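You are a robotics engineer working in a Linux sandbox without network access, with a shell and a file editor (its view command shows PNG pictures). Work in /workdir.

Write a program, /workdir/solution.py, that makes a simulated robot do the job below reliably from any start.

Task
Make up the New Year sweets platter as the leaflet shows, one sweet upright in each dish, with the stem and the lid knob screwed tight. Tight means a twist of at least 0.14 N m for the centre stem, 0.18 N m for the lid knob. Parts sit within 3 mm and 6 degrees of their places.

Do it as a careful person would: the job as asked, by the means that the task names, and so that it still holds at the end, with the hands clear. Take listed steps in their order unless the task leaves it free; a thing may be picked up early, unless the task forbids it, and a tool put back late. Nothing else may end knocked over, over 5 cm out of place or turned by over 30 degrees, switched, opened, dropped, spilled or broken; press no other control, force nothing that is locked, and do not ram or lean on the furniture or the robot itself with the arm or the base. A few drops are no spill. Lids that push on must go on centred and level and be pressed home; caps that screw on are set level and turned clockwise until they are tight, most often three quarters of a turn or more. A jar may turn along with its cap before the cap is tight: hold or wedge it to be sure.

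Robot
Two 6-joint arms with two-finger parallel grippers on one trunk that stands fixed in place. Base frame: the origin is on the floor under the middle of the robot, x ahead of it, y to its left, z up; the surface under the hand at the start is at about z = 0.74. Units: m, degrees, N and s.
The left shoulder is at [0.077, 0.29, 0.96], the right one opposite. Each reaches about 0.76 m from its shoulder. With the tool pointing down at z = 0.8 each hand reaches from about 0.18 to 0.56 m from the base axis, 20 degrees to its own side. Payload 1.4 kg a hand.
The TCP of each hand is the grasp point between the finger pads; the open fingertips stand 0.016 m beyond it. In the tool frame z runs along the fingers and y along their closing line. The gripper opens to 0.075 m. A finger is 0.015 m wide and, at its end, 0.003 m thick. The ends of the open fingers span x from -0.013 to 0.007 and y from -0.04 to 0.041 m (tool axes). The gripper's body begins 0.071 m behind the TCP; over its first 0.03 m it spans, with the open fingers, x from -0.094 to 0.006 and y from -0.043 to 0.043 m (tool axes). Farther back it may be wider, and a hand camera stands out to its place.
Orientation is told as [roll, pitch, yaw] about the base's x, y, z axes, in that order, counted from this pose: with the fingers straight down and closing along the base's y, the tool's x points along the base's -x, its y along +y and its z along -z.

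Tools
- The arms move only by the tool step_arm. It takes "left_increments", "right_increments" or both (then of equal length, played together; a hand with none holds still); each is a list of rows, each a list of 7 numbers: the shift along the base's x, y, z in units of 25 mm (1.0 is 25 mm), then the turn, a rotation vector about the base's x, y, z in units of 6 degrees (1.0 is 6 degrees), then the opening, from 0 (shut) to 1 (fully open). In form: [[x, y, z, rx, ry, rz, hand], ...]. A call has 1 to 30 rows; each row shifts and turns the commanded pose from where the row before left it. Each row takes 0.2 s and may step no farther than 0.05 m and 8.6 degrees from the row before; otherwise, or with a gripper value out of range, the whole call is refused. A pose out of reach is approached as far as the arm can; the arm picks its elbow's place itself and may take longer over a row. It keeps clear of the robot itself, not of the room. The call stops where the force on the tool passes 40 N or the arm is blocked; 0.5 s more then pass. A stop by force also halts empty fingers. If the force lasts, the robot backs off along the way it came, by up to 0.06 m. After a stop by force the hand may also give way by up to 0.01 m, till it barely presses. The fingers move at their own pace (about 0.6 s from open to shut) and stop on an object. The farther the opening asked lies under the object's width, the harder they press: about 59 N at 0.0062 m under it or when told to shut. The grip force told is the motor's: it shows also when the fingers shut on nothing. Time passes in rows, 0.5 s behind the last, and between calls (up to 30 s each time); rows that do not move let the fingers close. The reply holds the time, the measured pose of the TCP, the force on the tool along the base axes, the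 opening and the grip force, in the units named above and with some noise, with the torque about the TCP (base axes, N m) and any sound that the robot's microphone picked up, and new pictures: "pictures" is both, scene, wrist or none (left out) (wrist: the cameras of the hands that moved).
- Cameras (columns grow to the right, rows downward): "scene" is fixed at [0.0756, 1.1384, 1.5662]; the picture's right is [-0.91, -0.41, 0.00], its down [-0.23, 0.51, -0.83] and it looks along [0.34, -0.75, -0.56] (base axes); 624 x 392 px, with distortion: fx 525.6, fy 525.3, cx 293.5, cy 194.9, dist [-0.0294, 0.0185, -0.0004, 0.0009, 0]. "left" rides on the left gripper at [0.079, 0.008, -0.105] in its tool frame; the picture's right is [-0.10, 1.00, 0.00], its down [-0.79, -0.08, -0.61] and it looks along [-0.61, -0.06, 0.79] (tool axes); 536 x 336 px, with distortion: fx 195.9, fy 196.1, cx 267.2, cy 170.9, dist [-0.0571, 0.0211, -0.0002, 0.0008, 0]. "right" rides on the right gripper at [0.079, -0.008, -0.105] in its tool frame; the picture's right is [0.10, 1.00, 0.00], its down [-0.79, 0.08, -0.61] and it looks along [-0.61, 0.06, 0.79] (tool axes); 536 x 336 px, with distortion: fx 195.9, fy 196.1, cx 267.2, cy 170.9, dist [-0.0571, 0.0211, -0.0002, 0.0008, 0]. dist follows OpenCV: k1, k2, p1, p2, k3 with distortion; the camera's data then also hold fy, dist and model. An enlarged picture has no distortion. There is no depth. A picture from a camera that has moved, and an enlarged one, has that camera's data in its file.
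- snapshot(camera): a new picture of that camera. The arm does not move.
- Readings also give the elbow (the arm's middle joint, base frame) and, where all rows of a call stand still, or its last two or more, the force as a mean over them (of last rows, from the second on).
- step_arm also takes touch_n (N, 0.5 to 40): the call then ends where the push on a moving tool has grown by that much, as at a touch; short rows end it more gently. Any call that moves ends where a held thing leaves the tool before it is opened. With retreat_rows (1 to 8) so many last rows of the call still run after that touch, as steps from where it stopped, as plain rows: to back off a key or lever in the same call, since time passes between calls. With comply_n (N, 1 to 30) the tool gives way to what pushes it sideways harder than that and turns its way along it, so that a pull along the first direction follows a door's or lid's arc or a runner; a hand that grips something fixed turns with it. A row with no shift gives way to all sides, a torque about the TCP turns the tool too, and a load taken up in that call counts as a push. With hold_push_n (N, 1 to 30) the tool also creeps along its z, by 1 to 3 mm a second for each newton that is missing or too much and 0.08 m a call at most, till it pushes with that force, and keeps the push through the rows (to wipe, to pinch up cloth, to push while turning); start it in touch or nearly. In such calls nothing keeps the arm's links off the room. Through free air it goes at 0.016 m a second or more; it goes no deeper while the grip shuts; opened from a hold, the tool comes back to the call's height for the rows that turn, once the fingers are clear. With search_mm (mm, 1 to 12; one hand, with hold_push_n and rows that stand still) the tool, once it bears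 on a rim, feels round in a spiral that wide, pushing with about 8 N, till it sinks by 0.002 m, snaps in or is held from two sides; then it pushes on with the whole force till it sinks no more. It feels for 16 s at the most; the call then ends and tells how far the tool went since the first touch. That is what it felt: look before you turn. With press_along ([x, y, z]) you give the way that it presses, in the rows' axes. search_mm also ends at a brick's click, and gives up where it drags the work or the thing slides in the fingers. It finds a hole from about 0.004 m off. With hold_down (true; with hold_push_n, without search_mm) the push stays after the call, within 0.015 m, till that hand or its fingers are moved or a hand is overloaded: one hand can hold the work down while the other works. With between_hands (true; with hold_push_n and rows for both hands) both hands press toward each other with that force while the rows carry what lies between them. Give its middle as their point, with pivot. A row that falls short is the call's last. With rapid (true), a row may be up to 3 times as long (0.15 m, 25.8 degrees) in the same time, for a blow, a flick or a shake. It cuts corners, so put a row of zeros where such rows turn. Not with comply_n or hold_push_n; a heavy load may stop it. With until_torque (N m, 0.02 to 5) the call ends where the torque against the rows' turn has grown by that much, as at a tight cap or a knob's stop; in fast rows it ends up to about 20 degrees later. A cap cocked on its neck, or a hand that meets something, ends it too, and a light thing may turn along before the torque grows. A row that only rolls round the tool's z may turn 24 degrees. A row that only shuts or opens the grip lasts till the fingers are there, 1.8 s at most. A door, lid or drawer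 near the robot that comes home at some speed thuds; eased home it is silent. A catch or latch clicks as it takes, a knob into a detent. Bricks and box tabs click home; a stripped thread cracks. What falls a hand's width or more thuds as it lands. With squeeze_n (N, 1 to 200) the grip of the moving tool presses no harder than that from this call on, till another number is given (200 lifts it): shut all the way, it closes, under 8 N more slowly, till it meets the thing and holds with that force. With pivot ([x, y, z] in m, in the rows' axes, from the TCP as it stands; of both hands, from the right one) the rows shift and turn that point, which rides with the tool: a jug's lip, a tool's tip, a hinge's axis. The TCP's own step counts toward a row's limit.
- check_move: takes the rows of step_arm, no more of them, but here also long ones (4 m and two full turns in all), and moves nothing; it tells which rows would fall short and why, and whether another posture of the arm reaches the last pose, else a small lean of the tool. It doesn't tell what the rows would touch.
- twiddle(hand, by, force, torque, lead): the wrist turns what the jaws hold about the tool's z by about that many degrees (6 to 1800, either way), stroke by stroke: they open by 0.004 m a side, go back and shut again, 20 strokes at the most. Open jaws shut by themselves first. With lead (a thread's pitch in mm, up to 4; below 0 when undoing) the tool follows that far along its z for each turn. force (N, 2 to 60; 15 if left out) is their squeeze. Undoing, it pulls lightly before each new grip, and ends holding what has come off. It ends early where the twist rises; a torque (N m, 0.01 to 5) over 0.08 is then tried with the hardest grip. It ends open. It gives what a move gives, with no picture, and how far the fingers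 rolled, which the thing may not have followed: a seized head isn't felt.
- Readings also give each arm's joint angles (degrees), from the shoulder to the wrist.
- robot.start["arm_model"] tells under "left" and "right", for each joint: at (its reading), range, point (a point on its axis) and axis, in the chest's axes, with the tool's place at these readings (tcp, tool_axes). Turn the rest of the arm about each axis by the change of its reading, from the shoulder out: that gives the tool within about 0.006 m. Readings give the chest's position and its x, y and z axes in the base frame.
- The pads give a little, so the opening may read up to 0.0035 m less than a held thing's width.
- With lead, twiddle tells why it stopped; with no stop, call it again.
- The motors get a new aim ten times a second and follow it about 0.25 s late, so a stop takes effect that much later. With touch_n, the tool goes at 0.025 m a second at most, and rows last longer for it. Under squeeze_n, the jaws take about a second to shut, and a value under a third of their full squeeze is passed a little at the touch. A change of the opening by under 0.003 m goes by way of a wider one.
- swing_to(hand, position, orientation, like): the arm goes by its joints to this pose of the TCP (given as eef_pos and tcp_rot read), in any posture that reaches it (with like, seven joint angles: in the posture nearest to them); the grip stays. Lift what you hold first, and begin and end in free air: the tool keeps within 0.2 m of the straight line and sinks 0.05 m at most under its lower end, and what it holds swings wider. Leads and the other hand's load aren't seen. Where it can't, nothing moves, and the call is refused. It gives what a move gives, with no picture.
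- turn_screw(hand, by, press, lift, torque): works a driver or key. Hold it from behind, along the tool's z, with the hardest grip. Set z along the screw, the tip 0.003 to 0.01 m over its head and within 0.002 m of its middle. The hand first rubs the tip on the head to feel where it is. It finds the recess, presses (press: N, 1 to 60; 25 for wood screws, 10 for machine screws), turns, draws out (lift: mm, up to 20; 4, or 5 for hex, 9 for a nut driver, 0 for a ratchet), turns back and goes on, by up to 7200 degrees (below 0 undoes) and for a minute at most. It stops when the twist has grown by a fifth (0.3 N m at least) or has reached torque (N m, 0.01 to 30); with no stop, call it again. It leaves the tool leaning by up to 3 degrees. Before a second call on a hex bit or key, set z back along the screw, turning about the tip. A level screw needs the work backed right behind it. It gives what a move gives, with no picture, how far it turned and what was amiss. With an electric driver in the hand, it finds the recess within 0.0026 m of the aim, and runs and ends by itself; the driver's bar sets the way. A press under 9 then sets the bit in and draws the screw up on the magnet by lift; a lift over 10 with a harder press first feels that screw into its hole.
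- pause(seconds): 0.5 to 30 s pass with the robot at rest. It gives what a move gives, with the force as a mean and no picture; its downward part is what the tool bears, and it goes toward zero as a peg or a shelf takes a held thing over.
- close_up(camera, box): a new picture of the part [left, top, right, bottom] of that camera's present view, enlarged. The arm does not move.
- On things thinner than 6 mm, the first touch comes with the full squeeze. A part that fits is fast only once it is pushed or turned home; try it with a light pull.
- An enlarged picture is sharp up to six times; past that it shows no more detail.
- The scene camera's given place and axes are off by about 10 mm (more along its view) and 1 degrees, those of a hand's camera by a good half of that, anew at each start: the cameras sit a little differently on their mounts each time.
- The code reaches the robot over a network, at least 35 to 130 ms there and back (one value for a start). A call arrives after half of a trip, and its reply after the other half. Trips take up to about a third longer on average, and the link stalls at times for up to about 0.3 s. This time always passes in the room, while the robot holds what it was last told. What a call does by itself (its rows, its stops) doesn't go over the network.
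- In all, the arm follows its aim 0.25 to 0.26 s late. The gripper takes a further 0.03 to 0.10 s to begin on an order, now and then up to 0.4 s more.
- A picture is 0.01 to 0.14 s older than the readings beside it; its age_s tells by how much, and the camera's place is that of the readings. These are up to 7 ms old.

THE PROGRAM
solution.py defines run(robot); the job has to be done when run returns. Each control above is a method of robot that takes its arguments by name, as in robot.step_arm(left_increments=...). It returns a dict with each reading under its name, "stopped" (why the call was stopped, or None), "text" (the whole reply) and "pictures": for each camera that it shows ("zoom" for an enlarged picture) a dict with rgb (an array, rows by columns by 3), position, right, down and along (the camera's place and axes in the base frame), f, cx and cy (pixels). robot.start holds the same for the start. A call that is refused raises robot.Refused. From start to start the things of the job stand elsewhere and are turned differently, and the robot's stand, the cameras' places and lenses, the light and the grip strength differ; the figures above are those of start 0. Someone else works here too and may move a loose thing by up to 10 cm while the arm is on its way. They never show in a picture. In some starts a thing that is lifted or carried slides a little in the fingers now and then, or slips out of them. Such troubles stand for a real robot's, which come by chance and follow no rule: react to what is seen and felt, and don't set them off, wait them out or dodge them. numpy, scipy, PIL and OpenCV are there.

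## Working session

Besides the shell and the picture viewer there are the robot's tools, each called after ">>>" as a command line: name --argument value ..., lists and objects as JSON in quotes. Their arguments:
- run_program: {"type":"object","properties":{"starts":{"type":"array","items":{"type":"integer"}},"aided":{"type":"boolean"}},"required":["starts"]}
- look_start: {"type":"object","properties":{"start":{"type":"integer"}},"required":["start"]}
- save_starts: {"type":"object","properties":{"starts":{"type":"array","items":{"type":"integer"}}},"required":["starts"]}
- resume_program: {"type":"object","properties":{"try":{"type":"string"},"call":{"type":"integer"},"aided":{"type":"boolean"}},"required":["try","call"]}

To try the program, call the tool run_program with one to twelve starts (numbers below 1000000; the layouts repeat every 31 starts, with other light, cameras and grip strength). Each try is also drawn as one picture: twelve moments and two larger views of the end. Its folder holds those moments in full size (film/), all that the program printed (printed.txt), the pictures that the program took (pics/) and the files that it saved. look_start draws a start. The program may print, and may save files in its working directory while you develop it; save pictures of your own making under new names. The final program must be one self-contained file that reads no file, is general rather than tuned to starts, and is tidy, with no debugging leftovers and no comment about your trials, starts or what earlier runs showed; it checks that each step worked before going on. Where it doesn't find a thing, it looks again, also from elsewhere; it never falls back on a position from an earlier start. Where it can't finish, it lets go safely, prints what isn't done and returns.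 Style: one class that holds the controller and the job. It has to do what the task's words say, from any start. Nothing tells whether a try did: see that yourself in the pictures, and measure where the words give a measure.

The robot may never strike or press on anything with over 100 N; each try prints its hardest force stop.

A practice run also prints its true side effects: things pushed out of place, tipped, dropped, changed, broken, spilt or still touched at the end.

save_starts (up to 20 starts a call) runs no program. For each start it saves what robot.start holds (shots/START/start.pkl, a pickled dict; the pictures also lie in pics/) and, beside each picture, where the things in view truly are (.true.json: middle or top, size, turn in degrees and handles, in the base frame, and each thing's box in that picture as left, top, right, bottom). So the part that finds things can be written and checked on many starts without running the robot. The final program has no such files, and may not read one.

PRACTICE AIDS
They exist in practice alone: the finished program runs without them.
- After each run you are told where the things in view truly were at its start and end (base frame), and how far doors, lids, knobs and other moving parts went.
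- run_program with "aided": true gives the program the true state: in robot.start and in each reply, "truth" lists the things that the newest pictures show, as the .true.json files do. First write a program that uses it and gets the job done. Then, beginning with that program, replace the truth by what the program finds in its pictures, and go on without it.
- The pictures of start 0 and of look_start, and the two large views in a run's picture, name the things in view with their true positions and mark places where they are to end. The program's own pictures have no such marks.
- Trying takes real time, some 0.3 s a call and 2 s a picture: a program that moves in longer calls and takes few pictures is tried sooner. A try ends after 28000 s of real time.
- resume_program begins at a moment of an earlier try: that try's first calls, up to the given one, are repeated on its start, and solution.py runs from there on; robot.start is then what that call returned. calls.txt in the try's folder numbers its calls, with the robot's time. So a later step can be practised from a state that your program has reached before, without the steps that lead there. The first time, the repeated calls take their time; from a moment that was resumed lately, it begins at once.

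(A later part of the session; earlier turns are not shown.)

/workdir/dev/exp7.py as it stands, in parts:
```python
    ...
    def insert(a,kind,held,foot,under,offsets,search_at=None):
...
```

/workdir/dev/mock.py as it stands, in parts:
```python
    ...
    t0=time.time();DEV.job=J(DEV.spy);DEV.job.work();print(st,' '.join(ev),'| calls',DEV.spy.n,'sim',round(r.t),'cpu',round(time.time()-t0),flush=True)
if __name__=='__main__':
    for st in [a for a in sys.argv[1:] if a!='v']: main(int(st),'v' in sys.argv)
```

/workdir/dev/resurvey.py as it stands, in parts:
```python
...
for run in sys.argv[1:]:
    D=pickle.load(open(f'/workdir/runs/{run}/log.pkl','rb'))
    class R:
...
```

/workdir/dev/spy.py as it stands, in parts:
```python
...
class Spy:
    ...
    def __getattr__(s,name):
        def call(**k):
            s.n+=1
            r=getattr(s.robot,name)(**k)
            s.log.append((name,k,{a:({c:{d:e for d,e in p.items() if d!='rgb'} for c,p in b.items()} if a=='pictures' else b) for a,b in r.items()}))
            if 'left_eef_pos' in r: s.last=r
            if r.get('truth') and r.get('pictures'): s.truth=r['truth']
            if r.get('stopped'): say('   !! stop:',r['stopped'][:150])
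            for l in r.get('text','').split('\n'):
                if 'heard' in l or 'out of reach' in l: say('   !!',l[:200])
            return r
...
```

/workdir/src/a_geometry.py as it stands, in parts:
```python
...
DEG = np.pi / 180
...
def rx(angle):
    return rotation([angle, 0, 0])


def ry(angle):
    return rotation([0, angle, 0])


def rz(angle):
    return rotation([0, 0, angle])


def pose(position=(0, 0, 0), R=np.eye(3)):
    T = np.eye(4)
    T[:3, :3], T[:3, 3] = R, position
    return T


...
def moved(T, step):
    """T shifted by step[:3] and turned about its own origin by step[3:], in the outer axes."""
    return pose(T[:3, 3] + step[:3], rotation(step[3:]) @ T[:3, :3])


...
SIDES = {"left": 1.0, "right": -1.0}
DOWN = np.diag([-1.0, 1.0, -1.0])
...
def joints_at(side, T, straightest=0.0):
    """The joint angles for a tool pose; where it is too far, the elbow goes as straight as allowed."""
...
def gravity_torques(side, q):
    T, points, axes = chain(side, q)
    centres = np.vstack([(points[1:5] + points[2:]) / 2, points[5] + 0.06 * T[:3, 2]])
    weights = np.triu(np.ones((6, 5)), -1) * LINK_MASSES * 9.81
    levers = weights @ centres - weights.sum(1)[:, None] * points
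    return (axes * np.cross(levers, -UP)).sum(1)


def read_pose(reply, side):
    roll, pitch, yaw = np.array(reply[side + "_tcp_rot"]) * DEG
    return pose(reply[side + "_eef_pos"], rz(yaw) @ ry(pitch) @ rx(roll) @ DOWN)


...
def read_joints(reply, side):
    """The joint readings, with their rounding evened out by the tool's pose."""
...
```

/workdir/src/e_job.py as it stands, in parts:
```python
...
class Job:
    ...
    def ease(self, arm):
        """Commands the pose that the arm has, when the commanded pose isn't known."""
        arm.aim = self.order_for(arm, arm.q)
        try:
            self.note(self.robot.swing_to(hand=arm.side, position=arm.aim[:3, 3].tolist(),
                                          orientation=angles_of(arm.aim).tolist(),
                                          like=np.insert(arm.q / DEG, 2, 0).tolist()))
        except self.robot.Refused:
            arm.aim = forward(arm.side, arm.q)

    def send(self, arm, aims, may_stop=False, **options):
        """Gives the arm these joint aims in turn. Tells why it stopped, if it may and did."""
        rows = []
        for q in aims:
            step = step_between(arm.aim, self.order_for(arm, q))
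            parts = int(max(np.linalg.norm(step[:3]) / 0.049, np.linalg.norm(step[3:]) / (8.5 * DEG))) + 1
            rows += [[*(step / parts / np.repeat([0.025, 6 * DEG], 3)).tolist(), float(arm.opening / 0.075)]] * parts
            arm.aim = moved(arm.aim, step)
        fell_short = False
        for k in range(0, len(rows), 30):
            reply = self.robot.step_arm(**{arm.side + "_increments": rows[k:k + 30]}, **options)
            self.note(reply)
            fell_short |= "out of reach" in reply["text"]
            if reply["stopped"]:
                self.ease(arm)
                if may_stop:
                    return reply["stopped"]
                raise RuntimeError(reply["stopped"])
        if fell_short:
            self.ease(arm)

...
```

```bash
cd /workdir; cut -c1-210 runs/019_start12/out.txt | sed -n 24,230p
```

```text
  40   75.1  == draw_platter
  40   75.1  carry left jelly#8 [303.8 107.5 0.0 y-45] to [285.0 145.0 0.0 y-30] spot strain 0.05 tilt 10 at [-4.  0.]
  43  112.8    look_after -> jelly [305.6 106.2 0.0 y-45] err mm [-1.4 -7.8] z 0.0 yaw 0.0 tilt est 0.0 true 0
  46  118.8    trim 4 1.5 -> 0.0 2 calls
  47  122.9    plunge -> miss [1.5 0.  0.1] at z 25.9 F [-1.5, 0.8, 1.9] M [0.0, 0.0, 0.0] w 0.0668
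  49  126.6   pick -> F [-0.7, 0.5, 1.4] M [-0.02, -0.04, 0.01] w 0.0429
  50  129.3   plunge -> miss [-1.4 -0.4 -0.8] at z 62.1 F [1.1, -0.7, -1.9] M [0.0, -0.06, 0.0] w 0.0429
  52  131.6   check_hold change [-0.4  0.4 -0.2  0.3  0.2  0. ] err mm [-1.3 -7.2] z 0.6 yaw 0.0 tilt est 2.1 true 2
  54  135.5   trim 4 1.5 -> 0.3 2 calls
  55  138.8   plunge -> miss [-0.3 -0.3  2.9] at z -0.1 F [-2.8, 1.8, 4.9] M [0.0, 0.05, 0.0] w 0.0429
  58  144.8   plunge -> miss [-0.7 -0.7 -1.4] at z 86.5 F [1.6, -0.9, -1.1] M [-0.03, -0.04, 0.0] w 0.0533
  58  144.8  == draw_platter
  58  144.8  carry left jelly#9 [316.0 8.5 0.0 y-45] to [270.0 -65.0 0.0 y-60] spot strain 0.04 tilt 10 at [-4.  0.]
  60  151.3    look_after -> jelly [315.3 9.2 0.0 y-45] err mm [-4.7 -7.8] z 0.0 yaw 0.0 tilt est 0.0 true 0
  62  155.2    trim 0 3.2 -> 0.1 2 calls
  63  159.4    plunge -> miss [-0.1 -0.  -2.7] at z 23.1 F [-2.0, 2.3, 1.2] M [0.04, 0.06, 0.01] w 0.0666
  64  161.2    plunge -> miss [-1.  -0.3 -2. ] at z 34.8 F [0.6, -0.9, -2.2] M [-0.04, 0.03, 0.03] w 0.0666
  65  162.7    plunge -> miss [-1.2 -0.1 -2.7] at z 25.7 F [-2.2, 2.7, 1.7] M [0.04, 0.01, 0.0] w 0.0666
  67  166.2   pick -> F [-0.2, 0.8, -1.6] M [0.03, 0.0, -0.01] w 0.0432
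  68  168.9   plunge -> miss [ 0.5 -0.8 -0.4] at z 62.1 F [0.7, -1.8, -2.3] M [-0.03, 0.0, -0.04] w 0.0432
  70  171.3   check_hold change [ 0.1  0.2 -0.2  0.2 -0.1  0. ] err mm [-4.7 -6.5] z 1.7 yaw 0.0 tilt est 2.1 true 2
  72  176.7   plunge -> miss [1.9 0.2 2.6] at z -0.4 F [-2.1, 2.8, 3.3] M [0.03, 0.0, 0.0] w 0.0432
  75  183.0   plunge -> miss [-0.8 -1.1 -0.4] at z 86.9 F [1.0, -3.1, -1.5] M [0.0, -0.04, -0.06] w 0.0532
  75  183.0  == draw_platter
  75  183.0  drag [480.7 13.7 0.0 y1] to [410.0 30.0 0.0 y1]
  78  195.7    look_after -> platter [480.8 12.4 0.0 y1] err mm [ -4.2 -11.6] z 0.0 yaw -1.0 tilt est 0.0 true 0
  80  199.6    trim 4 1.2 -> 0.5 2 calls
  81  204.0    plunge -> miss [3.7 0.9 1.9] at z 14.7 F [-0.2, 0.7, 2.1] M [-0.06, 0.04, -0.03] w 0.0311
  82  205.7    plunge -> miss [0.  1.  0.7] at z 24.5 F [2.2, 3.7, -1.8] M [0.03, -0.04, 0.0] w 0.0311
  83  207.6    plunge -> miss [1.3 1.6 0.3] at z 11.2 F [-1.4, -1.4, 2.0] M [-0.02, 0.04, 0.0] w 0.0311
  84  209.5    plunge -> miss [1.1 1.2 1. ] at z 24.8 F [3.5, 4.0, -1.5] M [0.05, -0.02, -0.01] w 0.0311
  85  211.4    plunge -> miss [4.3 2.8 2.1] at z 14.6 F [-0.1, 0.2, 2.2] M [-0.03, 0.01, 0.0] w 0.0311
  87  214.1   pick -> F [-0.8, 0.8, 0.3] M [0.02, 0.0, 0.21] w 0.0086
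  91  224.2   plunge -> miss [-1.4  0.3 -0.4] at z 75.6 F [1.7, 2.9, -2.4] M [0.05, 0.01, 0.0] w 0.0258
  92  224.2   recognise -> platter True [420.7 25.7 0.0 y-2] err mm [-5.3 -8.3] z 0.0 yaw -0.7 tilt est 0.0 true 0
  92  224.2  drag -> [420.7 25.7 0.0 y-2]err mm [-5.3 -8.3] z 0.0 yaw -0.7 tilt est 0.0 true 0
  92  224.2  == draw_platter
  92  224.2  == advance stem
  92  224.2  carry right stem#1 [440.4 -223.1 0.0 y15] to [420.7 25.7 11.5 y43] seat strain 0.04 tilt 10 at [-4.  0.]
  94  230.5    look_after -> stem [441.1 -221.5 0.0 y15] err mm [-8.9 -8.5] z 0.0 yaw 0.0 tilt est 0.0 true 0
  96  236.8    plunge -> miss [ 0.9 -0.8 -0.5] at z 19.3 F [-1.5, 0.6, 1.6] M [0.01, 0.07, -0.04] w 0.0495
  98  238.9   pick -> F [0.5, 0.2, 0.3] M [0.0, -0.01, 0.01] w 0.0223
  99  241.6   plunge -> miss [1.1 0.1 1.3] at z 57.5 F [3.5, 0.8, -2.9] M [0.02, -0.07, -0.01] w 0.0223
 101  245.3   look_after -> platter [422.6 22.3 0.0 y-2] err mm [ -3.4 -11.7] z 0.0 yaw -1.0 tilt est 0.0 true 0
 102  245.3   check_hold change [-0.9 -0.1  0.3  0.4  0.8  0.1] err mm [ -3.1 -11.8] z 1.6 yaw 0.0 tilt est 1.7 true 1
 107  255.1   trim 4 0.6 -> 0.2 4 calls
 108  257.0   plunge -> miss [4.2 0.  4.9] at z 24.9 F [0.1, -0.5, 4.7] M [-0.05, 0.05, -0.02] w 0.0223
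 117  270.1   rub False [[-2.3 0.0 0.9] [-2.3 0.0 0.5] [-2.2 0.0 0.4] [-2.1 0.0 0.4] [-1.7 0.0 0.4] [-1.6 0.0 0.5] [-1.2 0.0 0.5] [-0.9 -0.1 0.5] [-0.7 0.2 0.2] [-0.3 -0.4 0.2]]
 118  272.6   plunge -> miss [-1.2 -0.3  0.4] at z 45.9 F [2.2, 2.7, -1.5] M [0.02, -0.05, 0.0] w 0.0223
 119  272.6   look_after -> platter [420.5 24.9 0.0 y-2] err mm [-5.5 -9.1] z 0.0 yaw -0.6 tilt est 0.0 true 0
 120  272.6   check_hold change [-0.2 -0.2  0.4 -0.1  0.1 -0. ] err mm [-5.2 -9.3] z 3.0 yaw 0.0 tilt est 3.4 true 4
 125  283.0   trim 4 0.4 -> 0.3 4 calls
 126  285.0   plunge -> miss [ 2.5 -0.2  1.5] at z 21.5 F [-1.5, -1.7, 0.8] M [-0.01, 0.03, 0.05] w 0.0223
 127  286.5   rub True [[-5.3 -0.2 -2.5] [-4.8 -0.1 -6.3]]
 128  287.9   plunge -> miss [1.  2.2 4.7] at z 17.2 F [2.8, 1.5, 4.1] M [-0.04, 0.68, 0.03] w 0.0226
 131  294.2   plunge -> miss [0.4 0.5 3.1] at z 100.4 F [4.3, 5.3, 0.2] M [0.03, -0.01, 0.02] w 0.0418
 132  294.2    look_after -> stem [418.3 26.6 17.3 y43] err mm [-7.7 -7.3] z 1.3 yaw 0.0 tilt est 0.1 true 0
 132  294.2   check_seat -> stem [0. 0. 0.]
 132  294.2  == advance stem
 132  294.2  screw_down stem
 135  305.2   look_after -> platter [422.5 27.5 0.0 y-1] err mm [-3.5 -6.5] z 0.0 yaw -0.4 tilt est 0.0 true 0
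 137  311.2   plunge -> miss [ 1.6 -0.7 -1.9] at z 31.8 F [-2.5, 1.4, 1.6] M [0.0, 0.04, 0.01] w 0.0491
 138  313.1   plunge -> miss [-2.9 -0.9 -3.5] at z 41.2 F [0.5, 0.4, -2.5] M [-0.02, -0.06, -0.03] w 0.0491
 139  314.6   plunge -> miss [ 3.6 -1.5  0.4] at z 35.9 F [-0.3, 1.9, 2.0] M [0.04, 0.05, 0.03] w 0.0491
 140  316.3   plunge -> miss [ 0.1 -0.9 -0.9] at z 43.8 F [2.3, -1.7, -2.7] M [0.01, -0.06, -0.02] w 0.0491
 141  318.2   plunge -> miss [ 0.4 -2.4 -1.6] at z 31.6 F [-2.3, 1.8, 1.3] M [0.03, 0.04, -0.02] w 0.0491
 143  323.5   plunge -> miss [-0.1 -1.4 -1. ] at z 43.7 F [2.9, -1.6, -2.3] M [-0.02, -0.04, 0.01] w 0.0491
 144  325.2   plunge -> miss [ 3.8 -1.5  0.8] at z 34.5 F [-1.2, 1.9, 2.6] M [0.06, 0.02, -0.02] w 0.0491
 145  326.9   plunge -> miss [-1.8 -1.6 -1.8] at z 42.8 F [1.7, -2.0, -2.4] M [-0.06, -0.05, -0.03] w 0.0491
 146  328.5   plunge -> miss [ 2.3 -3.   0. ] at z 32.9 F [-0.4, 1.7, 2.0] M [0.04, 0.04, -0.02] w 0.0491
 147  330.4   plunge -> miss [-1. -2. -2.] at z 42.6 F [1.9, -1.4, -2.2] M [0.0, -0.05, -0.03] w 0.0491
 148  332.1   plunge -> miss [ 1.4 -4.9 -1.3] at z 32.3 F [-2.0, 1.1, 0.7] M [0.01, 0.08, 0.0] w 0.0491
 152  339.6   trim 3 1.3 -> 1.0 4 calls
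 153  341.5   trim 4 2.0 -> 0.5 1 calls
 155  345.2   clasp -> q6 48.4 z 44.1 F [0.2, -0.5, -0.1] M [0.1, 0.11, 0.0] w 0.0245
 161  360.5   clasp -> q6 48.1 z 43.2 F [0.2, -1.4, 0.0] M [0.14, 0.07, 0.02] w 0.0244
 166  375.3   plunge -> miss [-0.9 -0.5 -2. ] at z 42.7 F [2.2, -0.6, -2.3] M [-0.03, -0.05, 0.01] w 0.0393
 167  376.9   plunge -> miss [ 1.8 -0.3 -1.4] at z 32.2 F [-1.2, 1.9, 1.8] M [0.05, 0.07, 0.03] w 0.0393
 168  378.8   plunge -> miss [-2.2 -0.5 -3.5] at z 41.2 F [0.1, -0.5, -1.4] M [0.0, 0.02, 0.01] w 0.0393
 169  380.3   plunge -> miss [ 2.  -1.1 -1.8] at z 33.3 F [-0.8, 1.7, 1.9] M [0.03, 0.03, 0.0] w 0.0393
 171  383.2   clasp -> q6 48.4 z 44.9 F [0.3, -0.5, -0.6] M [0.12, 0.02, 0.03] w 0.0246
 179  403.3   trim 3 1.8 -> 0.5 4 calls
 181  406.2   clasp -> q6 48.3 z 44.1 F [-1.5, 0.0, 0.1] M [0.1, -0.03, 0.02] w 0.0237
 193  432.6   trim 3 2.0 -> 1.3 8 calls
 195  435.6   clasp -> q6 48.3 z 43.1 F [0.8, -0.5, 0.2] M [0.1, 0.1, -0.01] w 0.0243
 200  449.8   plunge -> miss [-1.2 -0.7 -1.3] at z 43.4 F [2.0, 0.0, -2.4] M [-0.03, -0.04, 0.0] w 0.0401
 201  451.4   plunge -> miss [ 1.9 -0.4 -0.9] at z 32.7 F [-1.5, 1.2, 1.3] M [0.06, -0.01, -0.02] w 0.0401
 202  453.3   plunge -> miss [-1.  -0.5 -2.7] at z 41.9 F [2.5, -1.9, -0.9] M [-0.03, -0.05, 0.0] w 0.0401
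 203  455.0   plunge -> miss [ 2.8 -0.8 -0.4] at z 34.1 F [-1.4, 1.8, 1.4] M [0.02, 0.03, -0.02] w 0.0401
 205  457.9   clasp -> q6 48.4 z 45.6 F [0.1, 0.0, 1.2] M [0.12, 0.1, -0.03] w 0.0243
 211  473.0   trim 3 1.9 -> 1.1 2 calls
 213  476.2   clasp -> q6 48.3 z 44.9 F [1.6, -2.0, 0.4] M [0.19, 0.16, -0.01] w 0.0239
 219  491.2   clasp -> q6 48.3 z 43.8 F [-1.3, 1.4, 0.1] M [0.08, 0.07, 0.01] w 0.0242
 225  506.6   trim 3 2.6 -> 1.3 2 calls
 227  509.5   clasp -> q6 48.3 z 43.2 F [2.3, -1.1, 0.6] M [0.11, 0.08, 0.0] w 0.0239
 232  523.5   plunge -> miss [-1.2 -0.6 -2.6] at z 42.1 F [2.7, -1.2, -1.8] M [0.0, -0.03, 0.02] w 0.0399
 233  525.1   plunge -> miss [ 3.7 -0.5 -0. ] at z 33.7 F [-0.7, 0.5, 2.0] M [0.06, 0.08, -0.04] w 0.0399
 234  527.0   plunge -> miss [-1.3 -0.6 -1.7] at z 42.9 F [2.1, -1.2, -2.0] M [-0.04, -0.05, -0.05] w 0.0399
 235  528.7   plunge -> miss [-0.8 -0.9 -2.9] at z 30.8 F [-2.0, 1.8, 2.7] M [0.02, 0.06, -0.03] w 0.0399
 236  530.6   plunge -> miss [ 2.  -0.8  0.7] at z 45.4 F [3.3, -2.2, -1.3] M [-0.07, 0.02, -0.04] w 0.0399
 237  532.2   plunge -> miss [ 3.5 -1.1  0. ] at z 36.6 F [-0.2, 0.4, 1.9] M [-0.01, 0.08, 0.0] w 0.0399
 237  532.2  PRINT Trying again: the fingers don't get down to their place.
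 237  532.2  recover 
 240  538.5   plunge -> miss [ 0.3 -0.8  0.7] at z 98.8 F [2.9, -2.1, -0.7] M [0.0, -0.04, 0.02] w 0.0520
 240  538.5  == advance stem
 240  538.5  screw_down stem
 242  542.5   look_after -> platter [420.4 25.0 0.0 y-2] err mm [-5.6 -9. ] z 0.0 yaw -0.9 tilt est 0.0 true 0
 244  549.3   plunge -> miss [ 3.3  0.6 -1. ] at z 32.6 F [0.3, -0.2, 2.2] M [0.01, 0.07, -0.06] w 0.0504
 245  551.7   plunge -> miss [3.8 0.1 3.5] at z 48.2 F [3.9, -4.3, -1.4] M [-0.05, -0.02, -0.02] w 0.0515
 246  553.6   plunge -> miss [3.9 0.4 1.4] at z 36.1 F [0.2, 0.5, 2.1] M [0.02, 0.04, 0.0] w 0.0503
 247  555.3   plunge -> miss [-1.4 -0.3 -1. ] at z 43.7 F [2.6, -1.7, -2.6] M [-0.04, -0.03, -0.04] w 0.0503
 248  557.1   plunge -> miss [ 4.9 -0.3  2. ] at z 34.2 F [0.4, 0.4, 2.1] M [0.04, 0.07, -0.04] w 0.0503
 253  567.8   trim 3 2.0 -> 0.3 4 calls
 255  571.9   clasp -> q6 48.4 z 43.7 F [2.8, -1.6, -0.3] M [0.16, 0.12, -0.02] w 0.0239
 260  586.2   plunge -> miss [-1.5 -0.6 -0.8] at z 43.8 F [1.9, -0.7, -2.1] M [-0.01, -0.02, -0.03] w 0.0388
 261  587.9   plunge -> miss [ 2.1 -0.7 -0.1] at z 33.5 F [-1.5, 1.4, 1.1] M [0.02, 0.06, -0.03] w 0.0388
 262  589.8   plunge -> miss [-1.5 -0.8 -1.6] at z 43.1 F [2.3, -1.3, -1.8] M [-0.02, -0.04, 0.0] w 0.0388
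 263  591.5   plunge -> miss [ 1.2 -1.5 -2.7] at z 31.1 F [-2.1, 0.9, 0.9] M [-0.01, 0.01, -0.01] w 0.0388
 264  593.4   plunge -> miss [ 0.4 -1.   0.8] at z 45.5 F [3.0, -1.7, -2.2] M [-0.03, -0.01, -0.03] w 0.0388
 265  595.0   plunge -> miss [ 2.6 -2.4  1.1] at z 37.5 F [-0.6, 0.5, 1.6] M [0.02, 0.06, -0.03] w 0.0388
 265  595.0  PRINT Trying again: the fingers don't get down to their place.
 265  595.0  recover 
 268  601.2   plunge -> miss [-1.3 -0.8  0.6] at z 99.6 F [2.0, -2.6, -2.1] M [-0.02, -0.07, -0.02] w 0.0508
 268  601.2  == advance stem
 268  601.2  screw_down stem
 270  604.7   look_after -> platter [420.8 24.6 0.0 y-2] err mm [-5.2 -9.4] z 0.0 yaw -0.9 tilt est 0.0 true 0
 273  610.6   trim 4 1.2 -> 0.3 2 calls
 274  614.6   plunge -> miss [2.8 0.3 1. ] at z 34.7 F [-0.4, 1.2, 2.1] M [0.02, 0.06, 0.0] w 0.0497
 275  616.2   plunge -> miss [1.5 0.1 1.4] at z 46.0 F [3.9, -2.1, -2.2] M [-0.01, -0.05, -0.05] w 0.0497
 276  618.1   plunge -> miss [1.8 0.6 1. ] at z 33.6 F [-1.3, 1.0, 2.1] M [0.04, 0.03, -0.01] w 0.0497
 279  625.1   clasp -> q6 48.3 z 44.0 F [1.2, -0.6, -0.7] M [0.15, 0.08, -0.02] w 0.0238
 285  640.2   clasp -> q6 48.6 z 42.6 F [1.9, -0.5, 0.7] M [0.15, 0.16, -0.05] w 0.0241
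 290  654.2   plunge -> miss [ 1.7 -0.6  3.2] at z 47.9 F [4.6, -2.5, -1.4] M [-0.03, 0.02, -0.01] w 0.0392
 291  656.4   plunge -> miss [ 1.9 -0.4 -1.8] at z 31.9 F [-2.1, 0.7, 1.1] M [0.02, -0.03, -0.06] w 0.0392
 292  658.2   plunge -> miss [-0.8 -0.5 -0.8] at z 43.9 F [2.1, -1.9, -1.8] M [-0.01, -0.04, 0.0] w 0.0392
 293  659.9   plunge -> miss [ 4.3 -1.2  2.2] at z 37.6 F [-0.3, -0.6, 1.7] M [0.03, 0.02, -0.07] w 0.0392
 294  661.6   plunge -> miss [-1.3 -0.9 -1.4] at z 43.2 F [2.6, -2.1, -1.3] M [-0.04, -0.04, -0.02] w 0.0392
 295  663.5   plunge -> miss [ 1.4 -1.9 -0. ] at z 32.4 F [-0.9, 1.1, 1.0] M [0.01, 0.09, 0.0] w 0.0392
 299  670.9   trim 3 3.4 -> 0.5 4 calls
 301  674.0   clasp -> q6 48.3 z 43.9 F [1.0, -1.9, -0.6] M [0.21, 0.12, 0.0] w 0.0242
 307  689.5   clasp -> q6 48.3 z 42.7 F [1.7, -1.3, -0.3] M [0.13, 0.09, -0.02] w 0.0244
 312  704.1   plunge -> miss [ 0.9 -0.3  2. ] at z 46.6 F [4.0, -2.9, -1.4] M [-0.01, -0.03, -0.03] w 0.0390
 313  706.0   plunge -> miss [ 3.6 -0.   1. ] at z 34.6 F [0.0, 1.1, 2.4] M [0.06, 0.04, 0.04] w 0.0390
 314  707.7   plunge -> miss [-0.6 -0.1 -1. ] at z 43.7 F [1.1, -2.4, -2.8] M [-0.06, -0.04, -0.02] w 0.0390
 315  709.5   plunge -> miss [ 0.6  0.  -0.9] at z 31.8 F [-1.5, 1.3, 1.3] M [0.01, 0.07, -0.01] w 0.0390
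 316  711.4   plunge -> miss [-0.5 -0.2  0.6] at z 45.3 F [3.9, -2.0, -2.1] M [-0.02, -0.02, -0.01] w 0.0390
 317  713.3   plunge -> miss [ 1.6  0.  -1.2] at z 33.4 F [-1.0, 1.4, 1.4] M [0.0, 0.06, 0.0] w 0.0390
 319  716.2   clasp -> q6 48.2 z 44.6 F [2.6, -1.5, 0.7] M [0.1, 0.07, -0.05] w 0.0239
 325  731.1   clasp -> q6 48.2 z 43.4 F [2.2, -1.8, 0.6] M [0.18, 0.1, -0.03] w 0.0242
 326  734.0      !! stop: stopped in row 10 (left hand): the torque grew by the amount asked; the commanded pose is now the measured one
 329  736.8    clasp -> q6 -2.6 z 43.6 F [0.1, -0.2, -0.4] M [0.03, -0.01, -0.06] w 0.0225
 342  750.8   tighten -> True q6 -12.6 F [-0.8, -0.1, 6.9] M [0.03, 0.04, 0.5] w 0.0225
 345  757.0   plunge -> miss [-1.4 -0.8  1.1] at z 93.8 F [1.6, -1.8, -1.2] M [-0.08, -0.01, 0.0] w 0.0490
 346  757.0   look_after -> stem [420.8 21.9 12.3 y43] err mm [ -5. -11.] z 0.3 yaw 0.0 tilt est 0.4 true 0
 346  757.0  == advance stem
 346  757.0  == advance cream
 346  757.0  carry left cream#2 [451.2 221.7 0.0 y21] to [486.7 20.7 6.0 y-2] seat strain 0.45 tilt 20 at [ -6. -30.]
 348  761.5    look_after -> cream [457.7 221.8 0.0 y20] err mm [ 0.7 -9.2] z 0.0 yaw -1.0 tilt est 0.0 true 0
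 350  767.8    plunge -> miss [ 1.9 -0.1  1.7] at z 19.7 F [-2.6, 1.5, 2.3] M [0.01, 0.04, -0.02] w 0.0274
 351  769.4    plunge -> miss [-1.2 -0.2  0.1] at z 29.0 F [2.1, -0.2, -3.2] M [-0.05, -0.07, 0.0] w 0.0274
 352  771.3    plunge -> miss [2.3 0.4 2.6] at z 18.9 F [-1.1, -0.4, 2.3] M [0.01, 0.08, 0.02] w 0.0274
 354  773.8   pick -> F [0.7, -1.2, -0.5] M [0.05, 0.0, 0.02] w 0.0019
 355  776.5   plunge -> miss [ 0.6 -0.2  3.3] at z 58.4 F [3.7, -1.0, -3.3] M [0.01, -0.01, -0.02] w 0.0019
 357  780.2   look_after -> platter [423.1 27.1 0.0 y-1] err mm [-2.9 -5.9] z 0.0 yaw -0.4 tilt est 0.0 true 0
 358  780.2   check_hold change [-0.4 -0.2 -0.3  0.   0.6 -0.1] err mm [-4.1 -7.1] z 1.1 yaw -0.6 tilt est 0.8 true 1
 361  786.2   trim 4 0.7 -> 0.5 2 calls
 362  789.2   plunge -> miss [ 2.2 -0.7  4.3] at z 14.5 F [-1.7, 0.8, 2.3] M [0.09, 0.03, 0.07] w 0.0019
 365  793.6   rub False [[-0.4 -2.2 0.3] [-0.7 -1.9 -0.4] [0.5 -0.9 -0.6] [0.5 -0.6 -0.7]]
 375  808.3   rub False [[5.6 2.5 -0.7] [5.6 2.3 -0.7] [5.6 2.1 -0.8] [5.3 2.1 -0.8] [5.2 1.9 -0.9] [4.6 1.8 -1.1] [3.9 1.5 -1.0] [3.0 1.4 -1.2] [2.6 1.1 -1.2] [2.2 0.8 -1.3] [1.1 0.8 -1.2]]
 376  811.2   plunge -> miss [-3.9 -0.6 -2. ] at z 38.0 F [1.1, 0.2, -2.6] M [-0.03, -0.04, 0.02] w 0.0019
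 377  811.2   look_after -> platter [420.9 24.0 0.0 y-2] err mm [-5.1 -9. ] z 0.0 yaw -1.0 tilt est 0.0 true 0
 378  811.2   check_hold change [ 0.1  0.   0.1  0.1 -0.4  0.1] err mm [ -5.9 -10.9] z 0.0 yaw -1.3 tilt est 0.6 true 1
 379  813.4   trim 4 2.4 -> 0.3 1 calls
 380  816.2   plunge -> miss [-0.7 -0.4 -1.2] at z 9.0 F [-6.1, 3.9, 1.1] M [0.04, 0.07, -0.01] w 0.0019
 380  816.2   rub True [[-3.8 -2.2 -5.2]]
 381  817.6   plunge -> miss [-0.8  1.4  5.7] at z 8.7 F [-6.2, 3.0, 3.4] M [0.11, 0.14, 0.01] w 0.0019
 384  824.8   plunge -> miss [-3.7 -0.7 -3.2] at z 86.3 F [0.8, 0.1, -1.5] M [-0.06, -0.03, -0.02] w 0.0129
 385  824.8    look_after -> cream [487.3 22.6 6.7 y-2] err mm [ -5.5 -10.4] z 0.7 yaw -1.7 tilt est 0.9 true 0
 385  824.8   check_seat -> cream [-0.4  0.6  0. ]
 385  824.8  == advance cream
 385  824.8  carry left cream#3 [302.7 263.1 0.0 y9] to [390.3 83.6 6.0 y118] seat strain 0.27 tilt 10 at [41.  4.]
 387  829.5    look_after -> cream [305.5 264.6 0.0 y8] err mm [ 1.5 -6.4] z 0.0 yaw -1.7 tilt est 0.0 true 0
 389  835.9    plunge -> miss [-0.7  0.1  0.2] at z 17.5 F [-2.2, 0.4, 1.1] M [0.0, 0.02, 0.01] w 0.0281
 391  838.4   pick -> F [-1.4, -0.6, -0.8] M [0.02, -0.05, 0.04] w 0.0027
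 392  841.1   plunge -> miss [-1.  -0.  -0.7] at z 53.6 F [2.0, -0.3, -2.9] M [-0.01, -0.08, 0.02] w 0.0027
 394  846.8   look_after -> platter [423.2 24.5 0.0 y-2] err mm [-2.8 -8.5] z 0.0 yaw -0.6 tilt est 0.0 true 0
 395  846.8   check_hold change [-0.4  0.5 -1.   0.4 -0.1 -0.5] err mm [-1.2 -7.7] z 1.2 yaw -0.8 tilt est 1.2 true 2
 398  852.8   trim 4 1.0 -> 0.3 2 calls
 399  855.9   plunge -> miss [-1.5  0.1 -1.1] at z 9.1 F [-3.6, 0.3, 0.2] M [0.01, 0.05, 0.04] w 0.0027
 399  855.9   rub True [[1.1 -1.3 -5.1]]
 400  857.4   plunge -> miss [-0.4  0.5  2.3] at z 5.3 F [-3.6, 1.3, 2.6] M [0.05, 0.05, 0.02] w 0.0027
 403  863.7   plunge -> miss [-1.  -0.6  0.6] at z 86.2 F [1.3, 0.1, -2.2] M [-0.02, -0.04, -0.04] w 0.0139
 404  863.7    look_after -> cream [390.1 82.8 5.7 y118] err mm [-2.8 -8.1] z -0.3 yaw -1.6 tilt est 0.7 true 0
 404  863.7   check_seat -> cream [-0.7 -0.5  0. ]
 404  863.7  == advance cream
 404  863.7  carry left cream#4 [604.6 212.3 0.0 y179] to [387.3 -31.8 6.0 y-122] seat strain 0.79 tilt 20 at [41. -6.]
 406  869.3    look_after -> cream [603.5 212.3 0.0 y179] err mm [ -1.5 -12.7] z 0.0 yaw -1.1 tilt est 0.0 true 0
 408  875.7    plunge -> miss [-0.9 -0.2 -1.7] at z 16.3 F [-5.0, 0.2, 2.1] M [0.01, 0.03, 0.01] w 0.0281
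 410  878.4   pick -> F [-3.3, 0.9, 0.3] M [-0.01, -0.01, -0.04] w 0.0029
 411  881.1   plunge -> miss [-0.5 -0.1  1.4] at z 57.0 F [3.9, 0.0, -2.3] M [-0.02, -0.03, -0.02] w 0.0029
 413  886.8   look_after -> platter [422.6 24.8 0.0 y-2] err mm [-3.4 -8.2] z 0.0 yaw -0.8 tilt est 0.0 true 0
 414  886.8   check_hold change [-0.1 -0.2 -0.3  0.4 -0.4 -0.8] err mm [-3.7 -7.1] z 0.8 yaw -0.9 tilt est 1.2 true 1
 417  892.9   trim 4 0.6 -> 0.1 2 calls
 418  895.8   plunge -> miss [-0.1 -0.2 -2.4] at z 7.8 F [-3.3, 2.8, 1.0] M [0.03, 0.03, -0.01] w 0.0029
 418  895.8   rub True [[-0.8 2.7 -6.4]]
 419  897.3   plunge -> miss [ 0.5 -0.6  1.3] at z 4.3 F [-1.9, 2.1, 2.9] M [0.09, 0.12, 0.03] w 0.0029
 422  903.5   plunge -> miss [-0.2 -0.9  1.2] at z 86.9 F [3.2, -2.0, -1.8] M [-0.03, -0.04, 0.01] w 0.0139
```

```bash
cd /workdir; cat dev/load.py; cat > tmp/b1.py <<'E'
import sys,pickle
sys.path.insert(0,'dev')
from load import *
np.set_printoptions(linewidth=220,suppress=True,precision=2)
def calls(run):
    L=pickle.load(open(f'runs/{run}/log.pkl','rb'))
    aim={s:read_pose(L['start'],s) for s in SIDES};q={s:read_joints(L['start'],s) for s in SIDES}
    out=[]
    for n,(name,k,r) in enumerate(L['log'],1):
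        if 'left_eef_pos' not in r: continue
        qq={s:read_joints(r,s) for s in SIDES}
        if name=='swing_to':
            s=k['hand'];ro,pi,ya=np.array(k['orientation'])*DEG
            aim[s]=pose(k['position'],rz(ya)@ry(pi)@rx(ro)@DOWN)
            out.append(dict(n=n,name=name,side=s,q0=q[s],q=qq[s],aims=np.array([joints_at(s,aim[s])]),r=r,k=k))
        elif name=='step_arm':
            for s in SIDES:
                if s+'_increments' in k:
                    A=[joints_at(s,aim[s])]
                    for row in k[s+'_increments']:
                        aim[s]=moved(aim[s],np.array(row[:6])*np.repeat([.025,6*DEG],3));A.append(joints_at(s,aim[s]))
                    out.append(dict(n=n,name=name,side=s,q0=q[s],q=qq[s],aims=np.array(A),r=r,k=k))
        q=qq
    return out
if __name__=='__main__':
    for c in calls(sys.argv[1]):
        if int(sys.argv[2])<=c['n']<=int(sys.argv[3]):
            print(c['n'],c['name'][:4],c['side'][0],len(c['aims'])-1,'t %.1f'%c['r']['time'],'dq',(c['q']-c['q0'])/DEG,'q-aim',(c['q']-c['aims'][-1])/DEG,'q',(c['q']/DEG).round(0), 'tau',gravity_torques(c['side'],c['q'])[[1,2,3]])
E
python3 tmp/b1.py 019_start12 133 154
```

```text
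import os,sys,glob,json,pickle,time
sys.path.insert(0,'/workdir/dev')
for f in sorted(glob.glob('/workdir/src/[a-e]_*.py')):
    exec(compile(open(f).read(),f,'exec'),globals())
np.set_printoptions(linewidth=200,suppress=True,precision=4)
133 step r 24 t 300.0 dq [-52.94 -63.33  51.68  18.19  -0.21  -0.02] q-aim [-0.1  -0.11  0.47 -0.53  0.01 -0.37] q [ -9. -17. 122.  62.  90.  -0.] tau [2.88 5.39 0.32]
134 step l 22 t 305.2 dq [ 46.96  54.09 -35.38 -26.18  -1.08  -0.2 ] q-aim [ 0.2   0.67  0.01  0.06 -0.09  0.13] q [37. 38. 88. 37. 90. -1.] tau [10.28  5.13  0.41]
136 step l 6 t 307.3 dq [-0.65  0.7  -1.2   0.7  -0.04 -0.21] q-aim [ 0.18  0.6  -0.02  0.22 -0.07  0.01] q [36. 38. 86. 38. 90. -1.] tau [10.37  5.14  0.4 ]
137 step l 16 t 311.2 dq [ 0.2   6.82 -0.   -4.91  0.03  0.1 ] q-aim [ 0.2  -0.97  0.1   0.34  0.03  0.1 ] q [36. 45. 86. 33. 90. -1.] tau [10.82  4.85  0.36]
138 step l 6 t 313.1 dq [ 0.01 -1.5  -0.01  2.1  -0.01 -0.05] q-aim [ 0.01  2.18  0.09 -0.39 -0.01 -0.05] q [36. 44. 86. 35. 90. -1.] tau [10.71  4.9   0.35]
139 step l 4 t 314.6 dq [ 0.09  0.96  0.01 -1.77  0.    0.05] q-aim [ 0.09 -1.26  0.11  0.09  0.    0.05] q [36. 45. 86. 34. 90. -1.] tau [10.79  4.88  0.37]
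140 step l 5 t 316.3 dq [-0.03 -1.28  0.01  1.29 -0.   -0.07] q-aim [-0.03  1.86  0.11 -0.88 -0.   -0.07] q [36. 43. 86. 35. 90. -1.] tau [10.71  4.93  0.37]
141 step l 6 t 318.2 dq [ 0.1   1.8   0.02 -0.49  0.02  0.05] q-aim [ 0.1  -1.02  0.12  0.63  0.02  0.05] q [36. 45. 86. 34. 90. -1.] tau [10.79  4.82  0.33]
142 step l 13 t 321.4 dq [ 0.59  0.1  -0.03  2.7  11.8  49.43] q-aim [ 0.17  0.35  0.07  0.01  0.06 -0.03] q [ 37.  45.  86.  37. 102.  48.] tau [10.74  4.75  0.27]
143 step l 7 t 323.5 dq [ 0.01 -2.   -0.01  1.37 -0.03 -0.01] q-aim [ 0.01  1.86  0.09 -0.78 -0.03 -0.01] q [ 37.  43.  86.  38. 102.  48.] tau [10.62  4.85  0.28]
144 step l 5 t 325.2 dq [ 0.02  1.49 -0.01 -1.9   0.01  0.01] q-aim [ 0.02 -1.29  0.09  0.04  0.01  0.01] q [ 37.  45.  86.  37. 102.  48.] tau [10.73  4.8   0.29]
145 step l 5 t 326.9 dq [-0.01 -1.39  0.01  2.23 -0.01 -0.01] q-aim [-0.01  1.96  0.11 -0.47 -0.01 -0.01] q [ 37.  43.  86.  39. 102.  48.] tau [10.62  4.84  0.27]
146 step l 5 t 328.5 dq [ 0.07  1.54  0.01 -1.21  0.02  0.02] q-aim [ 0.07 -1.21  0.11  0.29  0.02  0.02] q [ 37.  45.  86.  38. 102.  48.] tau [10.71  4.77  0.26]
147 step l 6 t 330.4 dq [-0.07 -1.51  0.02  1.01 -0.01 -0.03] q-aim [-0.07  1.99  0.12 -0.66 -0.01 -0.03] q [ 37.  43.  86.  39. 102.  48.] tau [10.62  4.84  0.28]
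148 step l 5 t 332.1 dq [ 0.06  1.59 -0.03 -1.12 -0.01  0.03] q-aim [ 0.06 -1.04  0.07  0.37 -0.01  0.03] q [ 37.  45.  86.  37. 102.  48.] tau [10.72  4.76  0.27]
149 step l 6 t 334.0 dq [-0.01 -0.01 -0.01  0.5   0.01  0.  ] q-aim [-0.01  0.24  0.09 -0.13  0.01  0.  ] q [ 37.  45.  86.  38. 102.  48.] tau [10.7   4.75  0.25]
150 step l 6 t 335.9 dq [ 0.02 -0.04 -0.01 -1.19 -0.01  0.01] q-aim [ 0.02  0.21  0.09 -0.29 -0.01  0.01] q [ 37.  45.  86.  37. 102.  48.] tau [10.73  4.78  0.28]
151 step l 6 t 337.8 dq [-0.01  0.03  0.   -0.81  0.01  0.  ] q-aim [-0.01  0.28  0.1  -0.04  0.01  0.  ] q [ 37.  45.  86.  36. 102.  48.] tau [10.75  4.8   0.3 ]
152 step l 6 t 339.6 dq [ 0.01  0.01 -0.01  1.09  0.01 -0.01] q-aim [ 0.01  0.26  0.09 -0.12  0.01 -0.01] q [ 37.  45.  86.  37. 102.  48.] tau [10.73  4.78  0.28]
153 step l 6 t 341.5 dq [ 0.01 -0.02  0.01 -0.08  0.88 -0.01] q-aim [ 0.01  0.23  0.11 -0.01  0.18 -0.01] q [ 37.  45.  86.  37. 103.  48.] tau [10.73  4.78  0.28]
154 step l 1 t 342.3 dq [0. 0. 0. 0. 0. 0.] q-aim [0.   0.25 0.1  0.07 0.   0.  ] q [ 37.  45.  86.  37. 103.  48.] tau [10.73  4.78  0.28]
```

```bash
cd /workdir; cat > tmp/b2.py <<'E'
import sys,pickle
sys.path.insert(0,'tmp')
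from b1 import *
import collections
D={}
for st in (0,2,4,5,8,12,1,3,9,17):
    try: C=calls(f'019_start{st}')
    except Exception as e: print(st,e);continue
    for c in C:
        if c['name']!='step_arm' or c['r']['stopped']: continue
        A=c['aims']
        if len(A)<4: continue
        for j in range(6):
            # sustained extreme of the aim: last motion of the aim before the (optional) return
            a=A[:,j];dq=c['q'][j]-c['q0'][j]
            if abs(dq)<0.5*DEG: continue
            ret=abs(a[-1]-a[-2])>0.1*DEG and abs(a[-2]-a[-3])<1e-4
            held=abs(a[-1]-a[-2])<1e-4
            if not(ret or held): continue
            ext=a[-2]
            d=np.diff(a[:-1]);k=np.nonzero(np.abs(d)>0.02*DEG)[0]
            if not len(k): continue
            s=np.sign(d[k[-1]])
            if s!=np.sign(dq): continue
            D.setdefault(j,[]).append((st,c['side']=='left',s,(c['q'][j]-ext)/DEG,abs(d[k[-1]])/DEG,abs(dq)/DEG,gravity_torques(c['side'],c['q'])[j],ret,c['r'][c['side']+'_grip_force']>3,c['n'],c['q'][j]/DEG))
pickle.dump(D,open('tmp/b2.pkl','wb'))
for j in range(6):
    X=np.array(D[j]);print('joint',j+1)
    for st in (0,2,4,5,8,12):
        for left in (1,0):
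            o=''
            for s in (1,-1):
                m=(X[:,0]==st)&(X[:,1]==left)&(X[:,2]==s)&(X[:,8]==0)
                o+=' | s%+d n%3d lag %.2f sd %.2f tau %.2f'%(s,m.sum(),np.median(X[m,3]),X[m,3].std(),np.median(X[m,6])) if m.sum()>2 else ' |'+' '*36
            print('  ',st,'LR'[1-left],o)
E
python3 tmp/b2.py
```

```text
joint 1
   0 L  | s+1 n 10 lag -0.43 sd 0.35 tau 0.00 | s-1 n  7 lag 0.65 sd 0.38 tau 0.00
   0 R  |                                     |                                    
   2 L  | s+1 n 17 lag 0.04 sd 0.31 tau 0.00 | s-1 n  8 lag 0.91 sd 0.55 tau 0.00
   2 R  |                                     |                                    
   4 L  | s+1 n 13 lag -0.15 sd 0.14 tau 0.00 | s-1 n 11 lag 0.57 sd 0.25 tau 0.00
   4 R  |                                     |                                    
   5 L  |                                     | s-1 n  3 lag 0.44 sd 0.23 tau 0.00
   5 R  | s+1 n  6 lag -0.11 sd 0.06 tau 0.00 | s-1 n  8 lag 0.55 sd 0.38 tau 0.00
   8 L  | s+1 n 23 lag -0.43 sd 0.14 tau 0.00 | s-1 n  8 lag 0.47 sd 0.20 tau 0.00
   8 R  |                                     |                                    
   12 L  | s+1 n 23 lag -0.39 sd 0.15 tau 0.00 | s-1 n 13 lag -0.14 sd 0.48 tau 0.00
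   12 R  |                                     |                                    
joint 2
   0 L  | s+1 n 48 lag -2.32 sd 0.56 tau 10.31 | s-1 n 48 lag 0.17 sd 0.67 tau 9.92
   0 R  | s+1 n  6 lag -1.42 sd 0.15 tau 10.89 | s-1 n  5 lag 1.31 sd 0.71 tau 9.38
   2 L  | s+1 n 35 lag -1.78 sd 0.54 tau 9.96 | s-1 n 30 lag 1.20 sd 0.56 tau 9.76
   2 R  | s+1 n  4 lag -1.00 sd 0.22 tau 7.22 | s-1 n  3 lag 1.86 sd 1.10 tau 10.47
   4 L  | s+1 n 50 lag -2.47 sd 0.82 tau 11.80 | s-1 n 52 lag 0.29 sd 0.88 tau 11.46
   4 R  | s+1 n  9 lag -1.87 sd 0.17 tau 11.95 | s-1 n  7 lag 1.33 sd 0.51 tau 11.27
   5 L  | s+1 n 12 lag -1.46 sd 0.39 tau 10.71 | s-1 n 11 lag 1.41 sd 0.45 tau 10.53
   5 R  | s+1 n 10 lag -1.68 sd 0.40 tau 13.21 | s-1 n 11 lag 1.47 sd 0.83 tau 12.84
   8 L  | s+1 n 41 lag -1.71 sd 0.54 tau 10.71 | s-1 n 38 lag 1.35 sd 0.73 tau 10.51
   8 R  | s+1 n  8 lag -1.44 sd 0.10 tau 11.11 | s-1 n  7 lag 1.66 sd 0.80 tau 9.64
   12 L  | s+1 n 54 lag -1.16 sd 0.21 tau 10.59 | s-1 n 48 lag 1.70 sd 0.54 tau 10.53
   12 R  | s+1 n 13 lag -1.50 sd 1.50 tau 10.64 | s-1 n 13 lag 1.26 sd 0.43 tau 10.48
joint 3
   0 L  | s+1 n 75 lag 1.45 sd 0.48 tau 4.86 |                                    
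   0 R  |                                     |                                    
   2 L  | s+1 n 41 lag 0.94 sd 0.27 tau 4.87 |                                    
   2 R  |                                     |                                    
   4 L  | s+1 n 61 lag 1.89 sd 0.74 tau 5.18 | s-1 n  5 lag 2.88 sd 1.47 tau 5.39
   4 R  | s+1 n  4 lag 0.68 sd 0.26 tau 5.26 |                                    
   5 L  | s+1 n  7 lag 0.61 sd 0.28 tau 5.07 |                                    
   5 R  | s+1 n  7 lag 0.72 sd 0.29 tau 5.47 | s-1 n  3 lag 1.73 sd 0.48 tau 5.61
   8 L  | s+1 n 41 lag 0.89 sd 0.54 tau 4.59 | s-1 n  8 lag 0.98 sd 0.88 tau 5.25
   8 R  |                                     |                                    
   12 L  | s+1 n  8 lag -0.83 sd 0.79 tau 4.92 | s-1 n  5 lag 0.93 sd 0.18 tau 4.84
   12 R  | s+1 n 13 lag 0.98 sd 0.53 tau 4.98 |                                    
joint 4
   0 L  | s+1 n 30 lag -0.76 sd 0.28 tau 0.43 | s-1 n 56 lag 0.43 sd 0.35 tau 0.45
   0 R  | s+1 n  4 lag -0.55 sd 0.17 tau 0.56 | s-1 n  8 lag 0.52 sd 0.56 tau 0.32
   2 L  | s+1 n 32 lag -0.75 sd 0.24 tau 0.42 | s-1 n 39 lag 0.27 sd 0.34 tau 0.41
   2 R  |                                     | s-1 n  8 lag 0.56 sd 0.65 tau 0.30
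   4 L  | s+1 n 36 lag -0.92 sd 0.33 tau 0.41 | s-1 n 51 lag 0.19 sd 0.47 tau 0.41
   4 R  | s+1 n  7 lag -0.84 sd 0.25 tau 0.55 | s-1 n 12 lag -0.09 sd 0.54 tau 0.47
   5 L  | s+1 n  8 lag -1.19 sd 0.49 tau 0.18 | s-1 n 14 lag -0.03 sd 0.56 tau 0.18
   5 R  | s+1 n 10 lag -0.69 sd 0.40 tau 0.57 | s-1 n 19 lag 0.18 sd 0.62 tau 0.46
   8 L  | s+1 n 48 lag -0.45 sd 0.33 tau 0.37 | s-1 n 50 lag 0.69 sd 0.34 tau 0.35
   8 R  | s+1 n  6 lag -0.88 sd 0.40 tau 0.69 | s-1 n 11 lag 0.40 sd 0.49 tau 0.25
   12 L  | s+1 n 69 lag -0.67 sd 0.33 tau 0.30 | s-1 n 71 lag 0.40 sd 0.45 tau 0.32
   12 R  | s+1 n 13 lag -0.87 sd 0.53 tau 0.53 | s-1 n 18 lag -0.06 sd 1.21 tau 0.36
joint 5
   0 L  | s+1 n 13 lag -0.89 sd 0.41 tau -0.05 | s-1 n  9 lag 0.56 sd 0.40 tau 0.00
   0 R  | s+1 n  4 lag 0.08 sd 0.31 tau -0.00 | s-1 n  3 lag 0.04 sd 0.51 tau 0.01
   2 L  | s+1 n 23 lag -0.51 sd 0.60 tau -0.02 | s-1 n  9 lag 0.78 sd 0.43 tau 0.01
   2 R  | s+1 n  3 lag 0.29 sd 0.10 tau -0.01 |                                    
   4 L  | s+1 n 17 lag -0.84 sd 0.38 tau -0.08 | s-1 n  4 lag 0.48 sd 0.51 tau -0.00
   4 R  | s+1 n  3 lag 0.17 sd 0.26 tau -0.01 | s-1 n  4 lag 0.28 sd 0.67 tau 0.00
   5 L  |                                     | s-1 n  5 lag 0.59 sd 0.45 tau 0.00
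   5 R  | s+1 n 10 lag 0.01 sd 0.27 tau -0.02 | s-1 n  5 lag -0.29 sd 0.16 tau -0.00
   8 L  | s+1 n 39 lag -0.84 sd 0.34 tau -0.07 | s-1 n 13 lag 0.74 sd 0.41 tau 0.03
   8 R  | s+1 n  5 lag 0.20 sd 0.46 tau -0.01 | s-1 n  3 lag -0.05 sd 0.53 tau 0.01
   12 L  | s+1 n 29 lag -0.81 sd 0.29 tau -0.08 | s-1 n 19 lag 0.76 sd 0.44 tau 0.01
   12 R  | s+1 n  5 lag 0.07 sd 0.43 tau -0.01 | s-1 n  5 lag 0.53 sd 0.44 tau 0.00
joint 6
   0 L  | s+1 n  8 lag -0.94 sd 0.22 tau -0.00 | s-1 n  6 lag 0.63 sd 0.26 tau 0.00
   0 R  |                                     |                                    
   2 L  | s+1 n 11 lag -0.06 sd 0.41 tau -0.00 | s-1 n  6 lag 1.15 sd 0.27 tau 0.00
   2 R  |                                     |                                    
   4 L  | s+1 n  9 lag -0.65 sd 0.11 tau -0.00 | s-1 n  6 lag 0.83 sd 0.23 tau 0.00
   4 R  |                                     |                                    
   5 L  |                                     |                                    
   5 R  |                                     |                                    
   8 L  | s+1 n 20 lag -0.54 sd 0.18 tau 0.00 | s-1 n  6 lag 0.77 sd 0.20 tau 0.00
   8 R  |                                     |                                    
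   12 L  | s+1 n 19 lag -0.73 sd 0.12 tau -0.00 | s-1 n 23 lag -0.75 sd 0.74 tau 0.00
   12 R  | s+1 n  3 lag -0.98 sd 0.14 tau 0.00 |                                    
```

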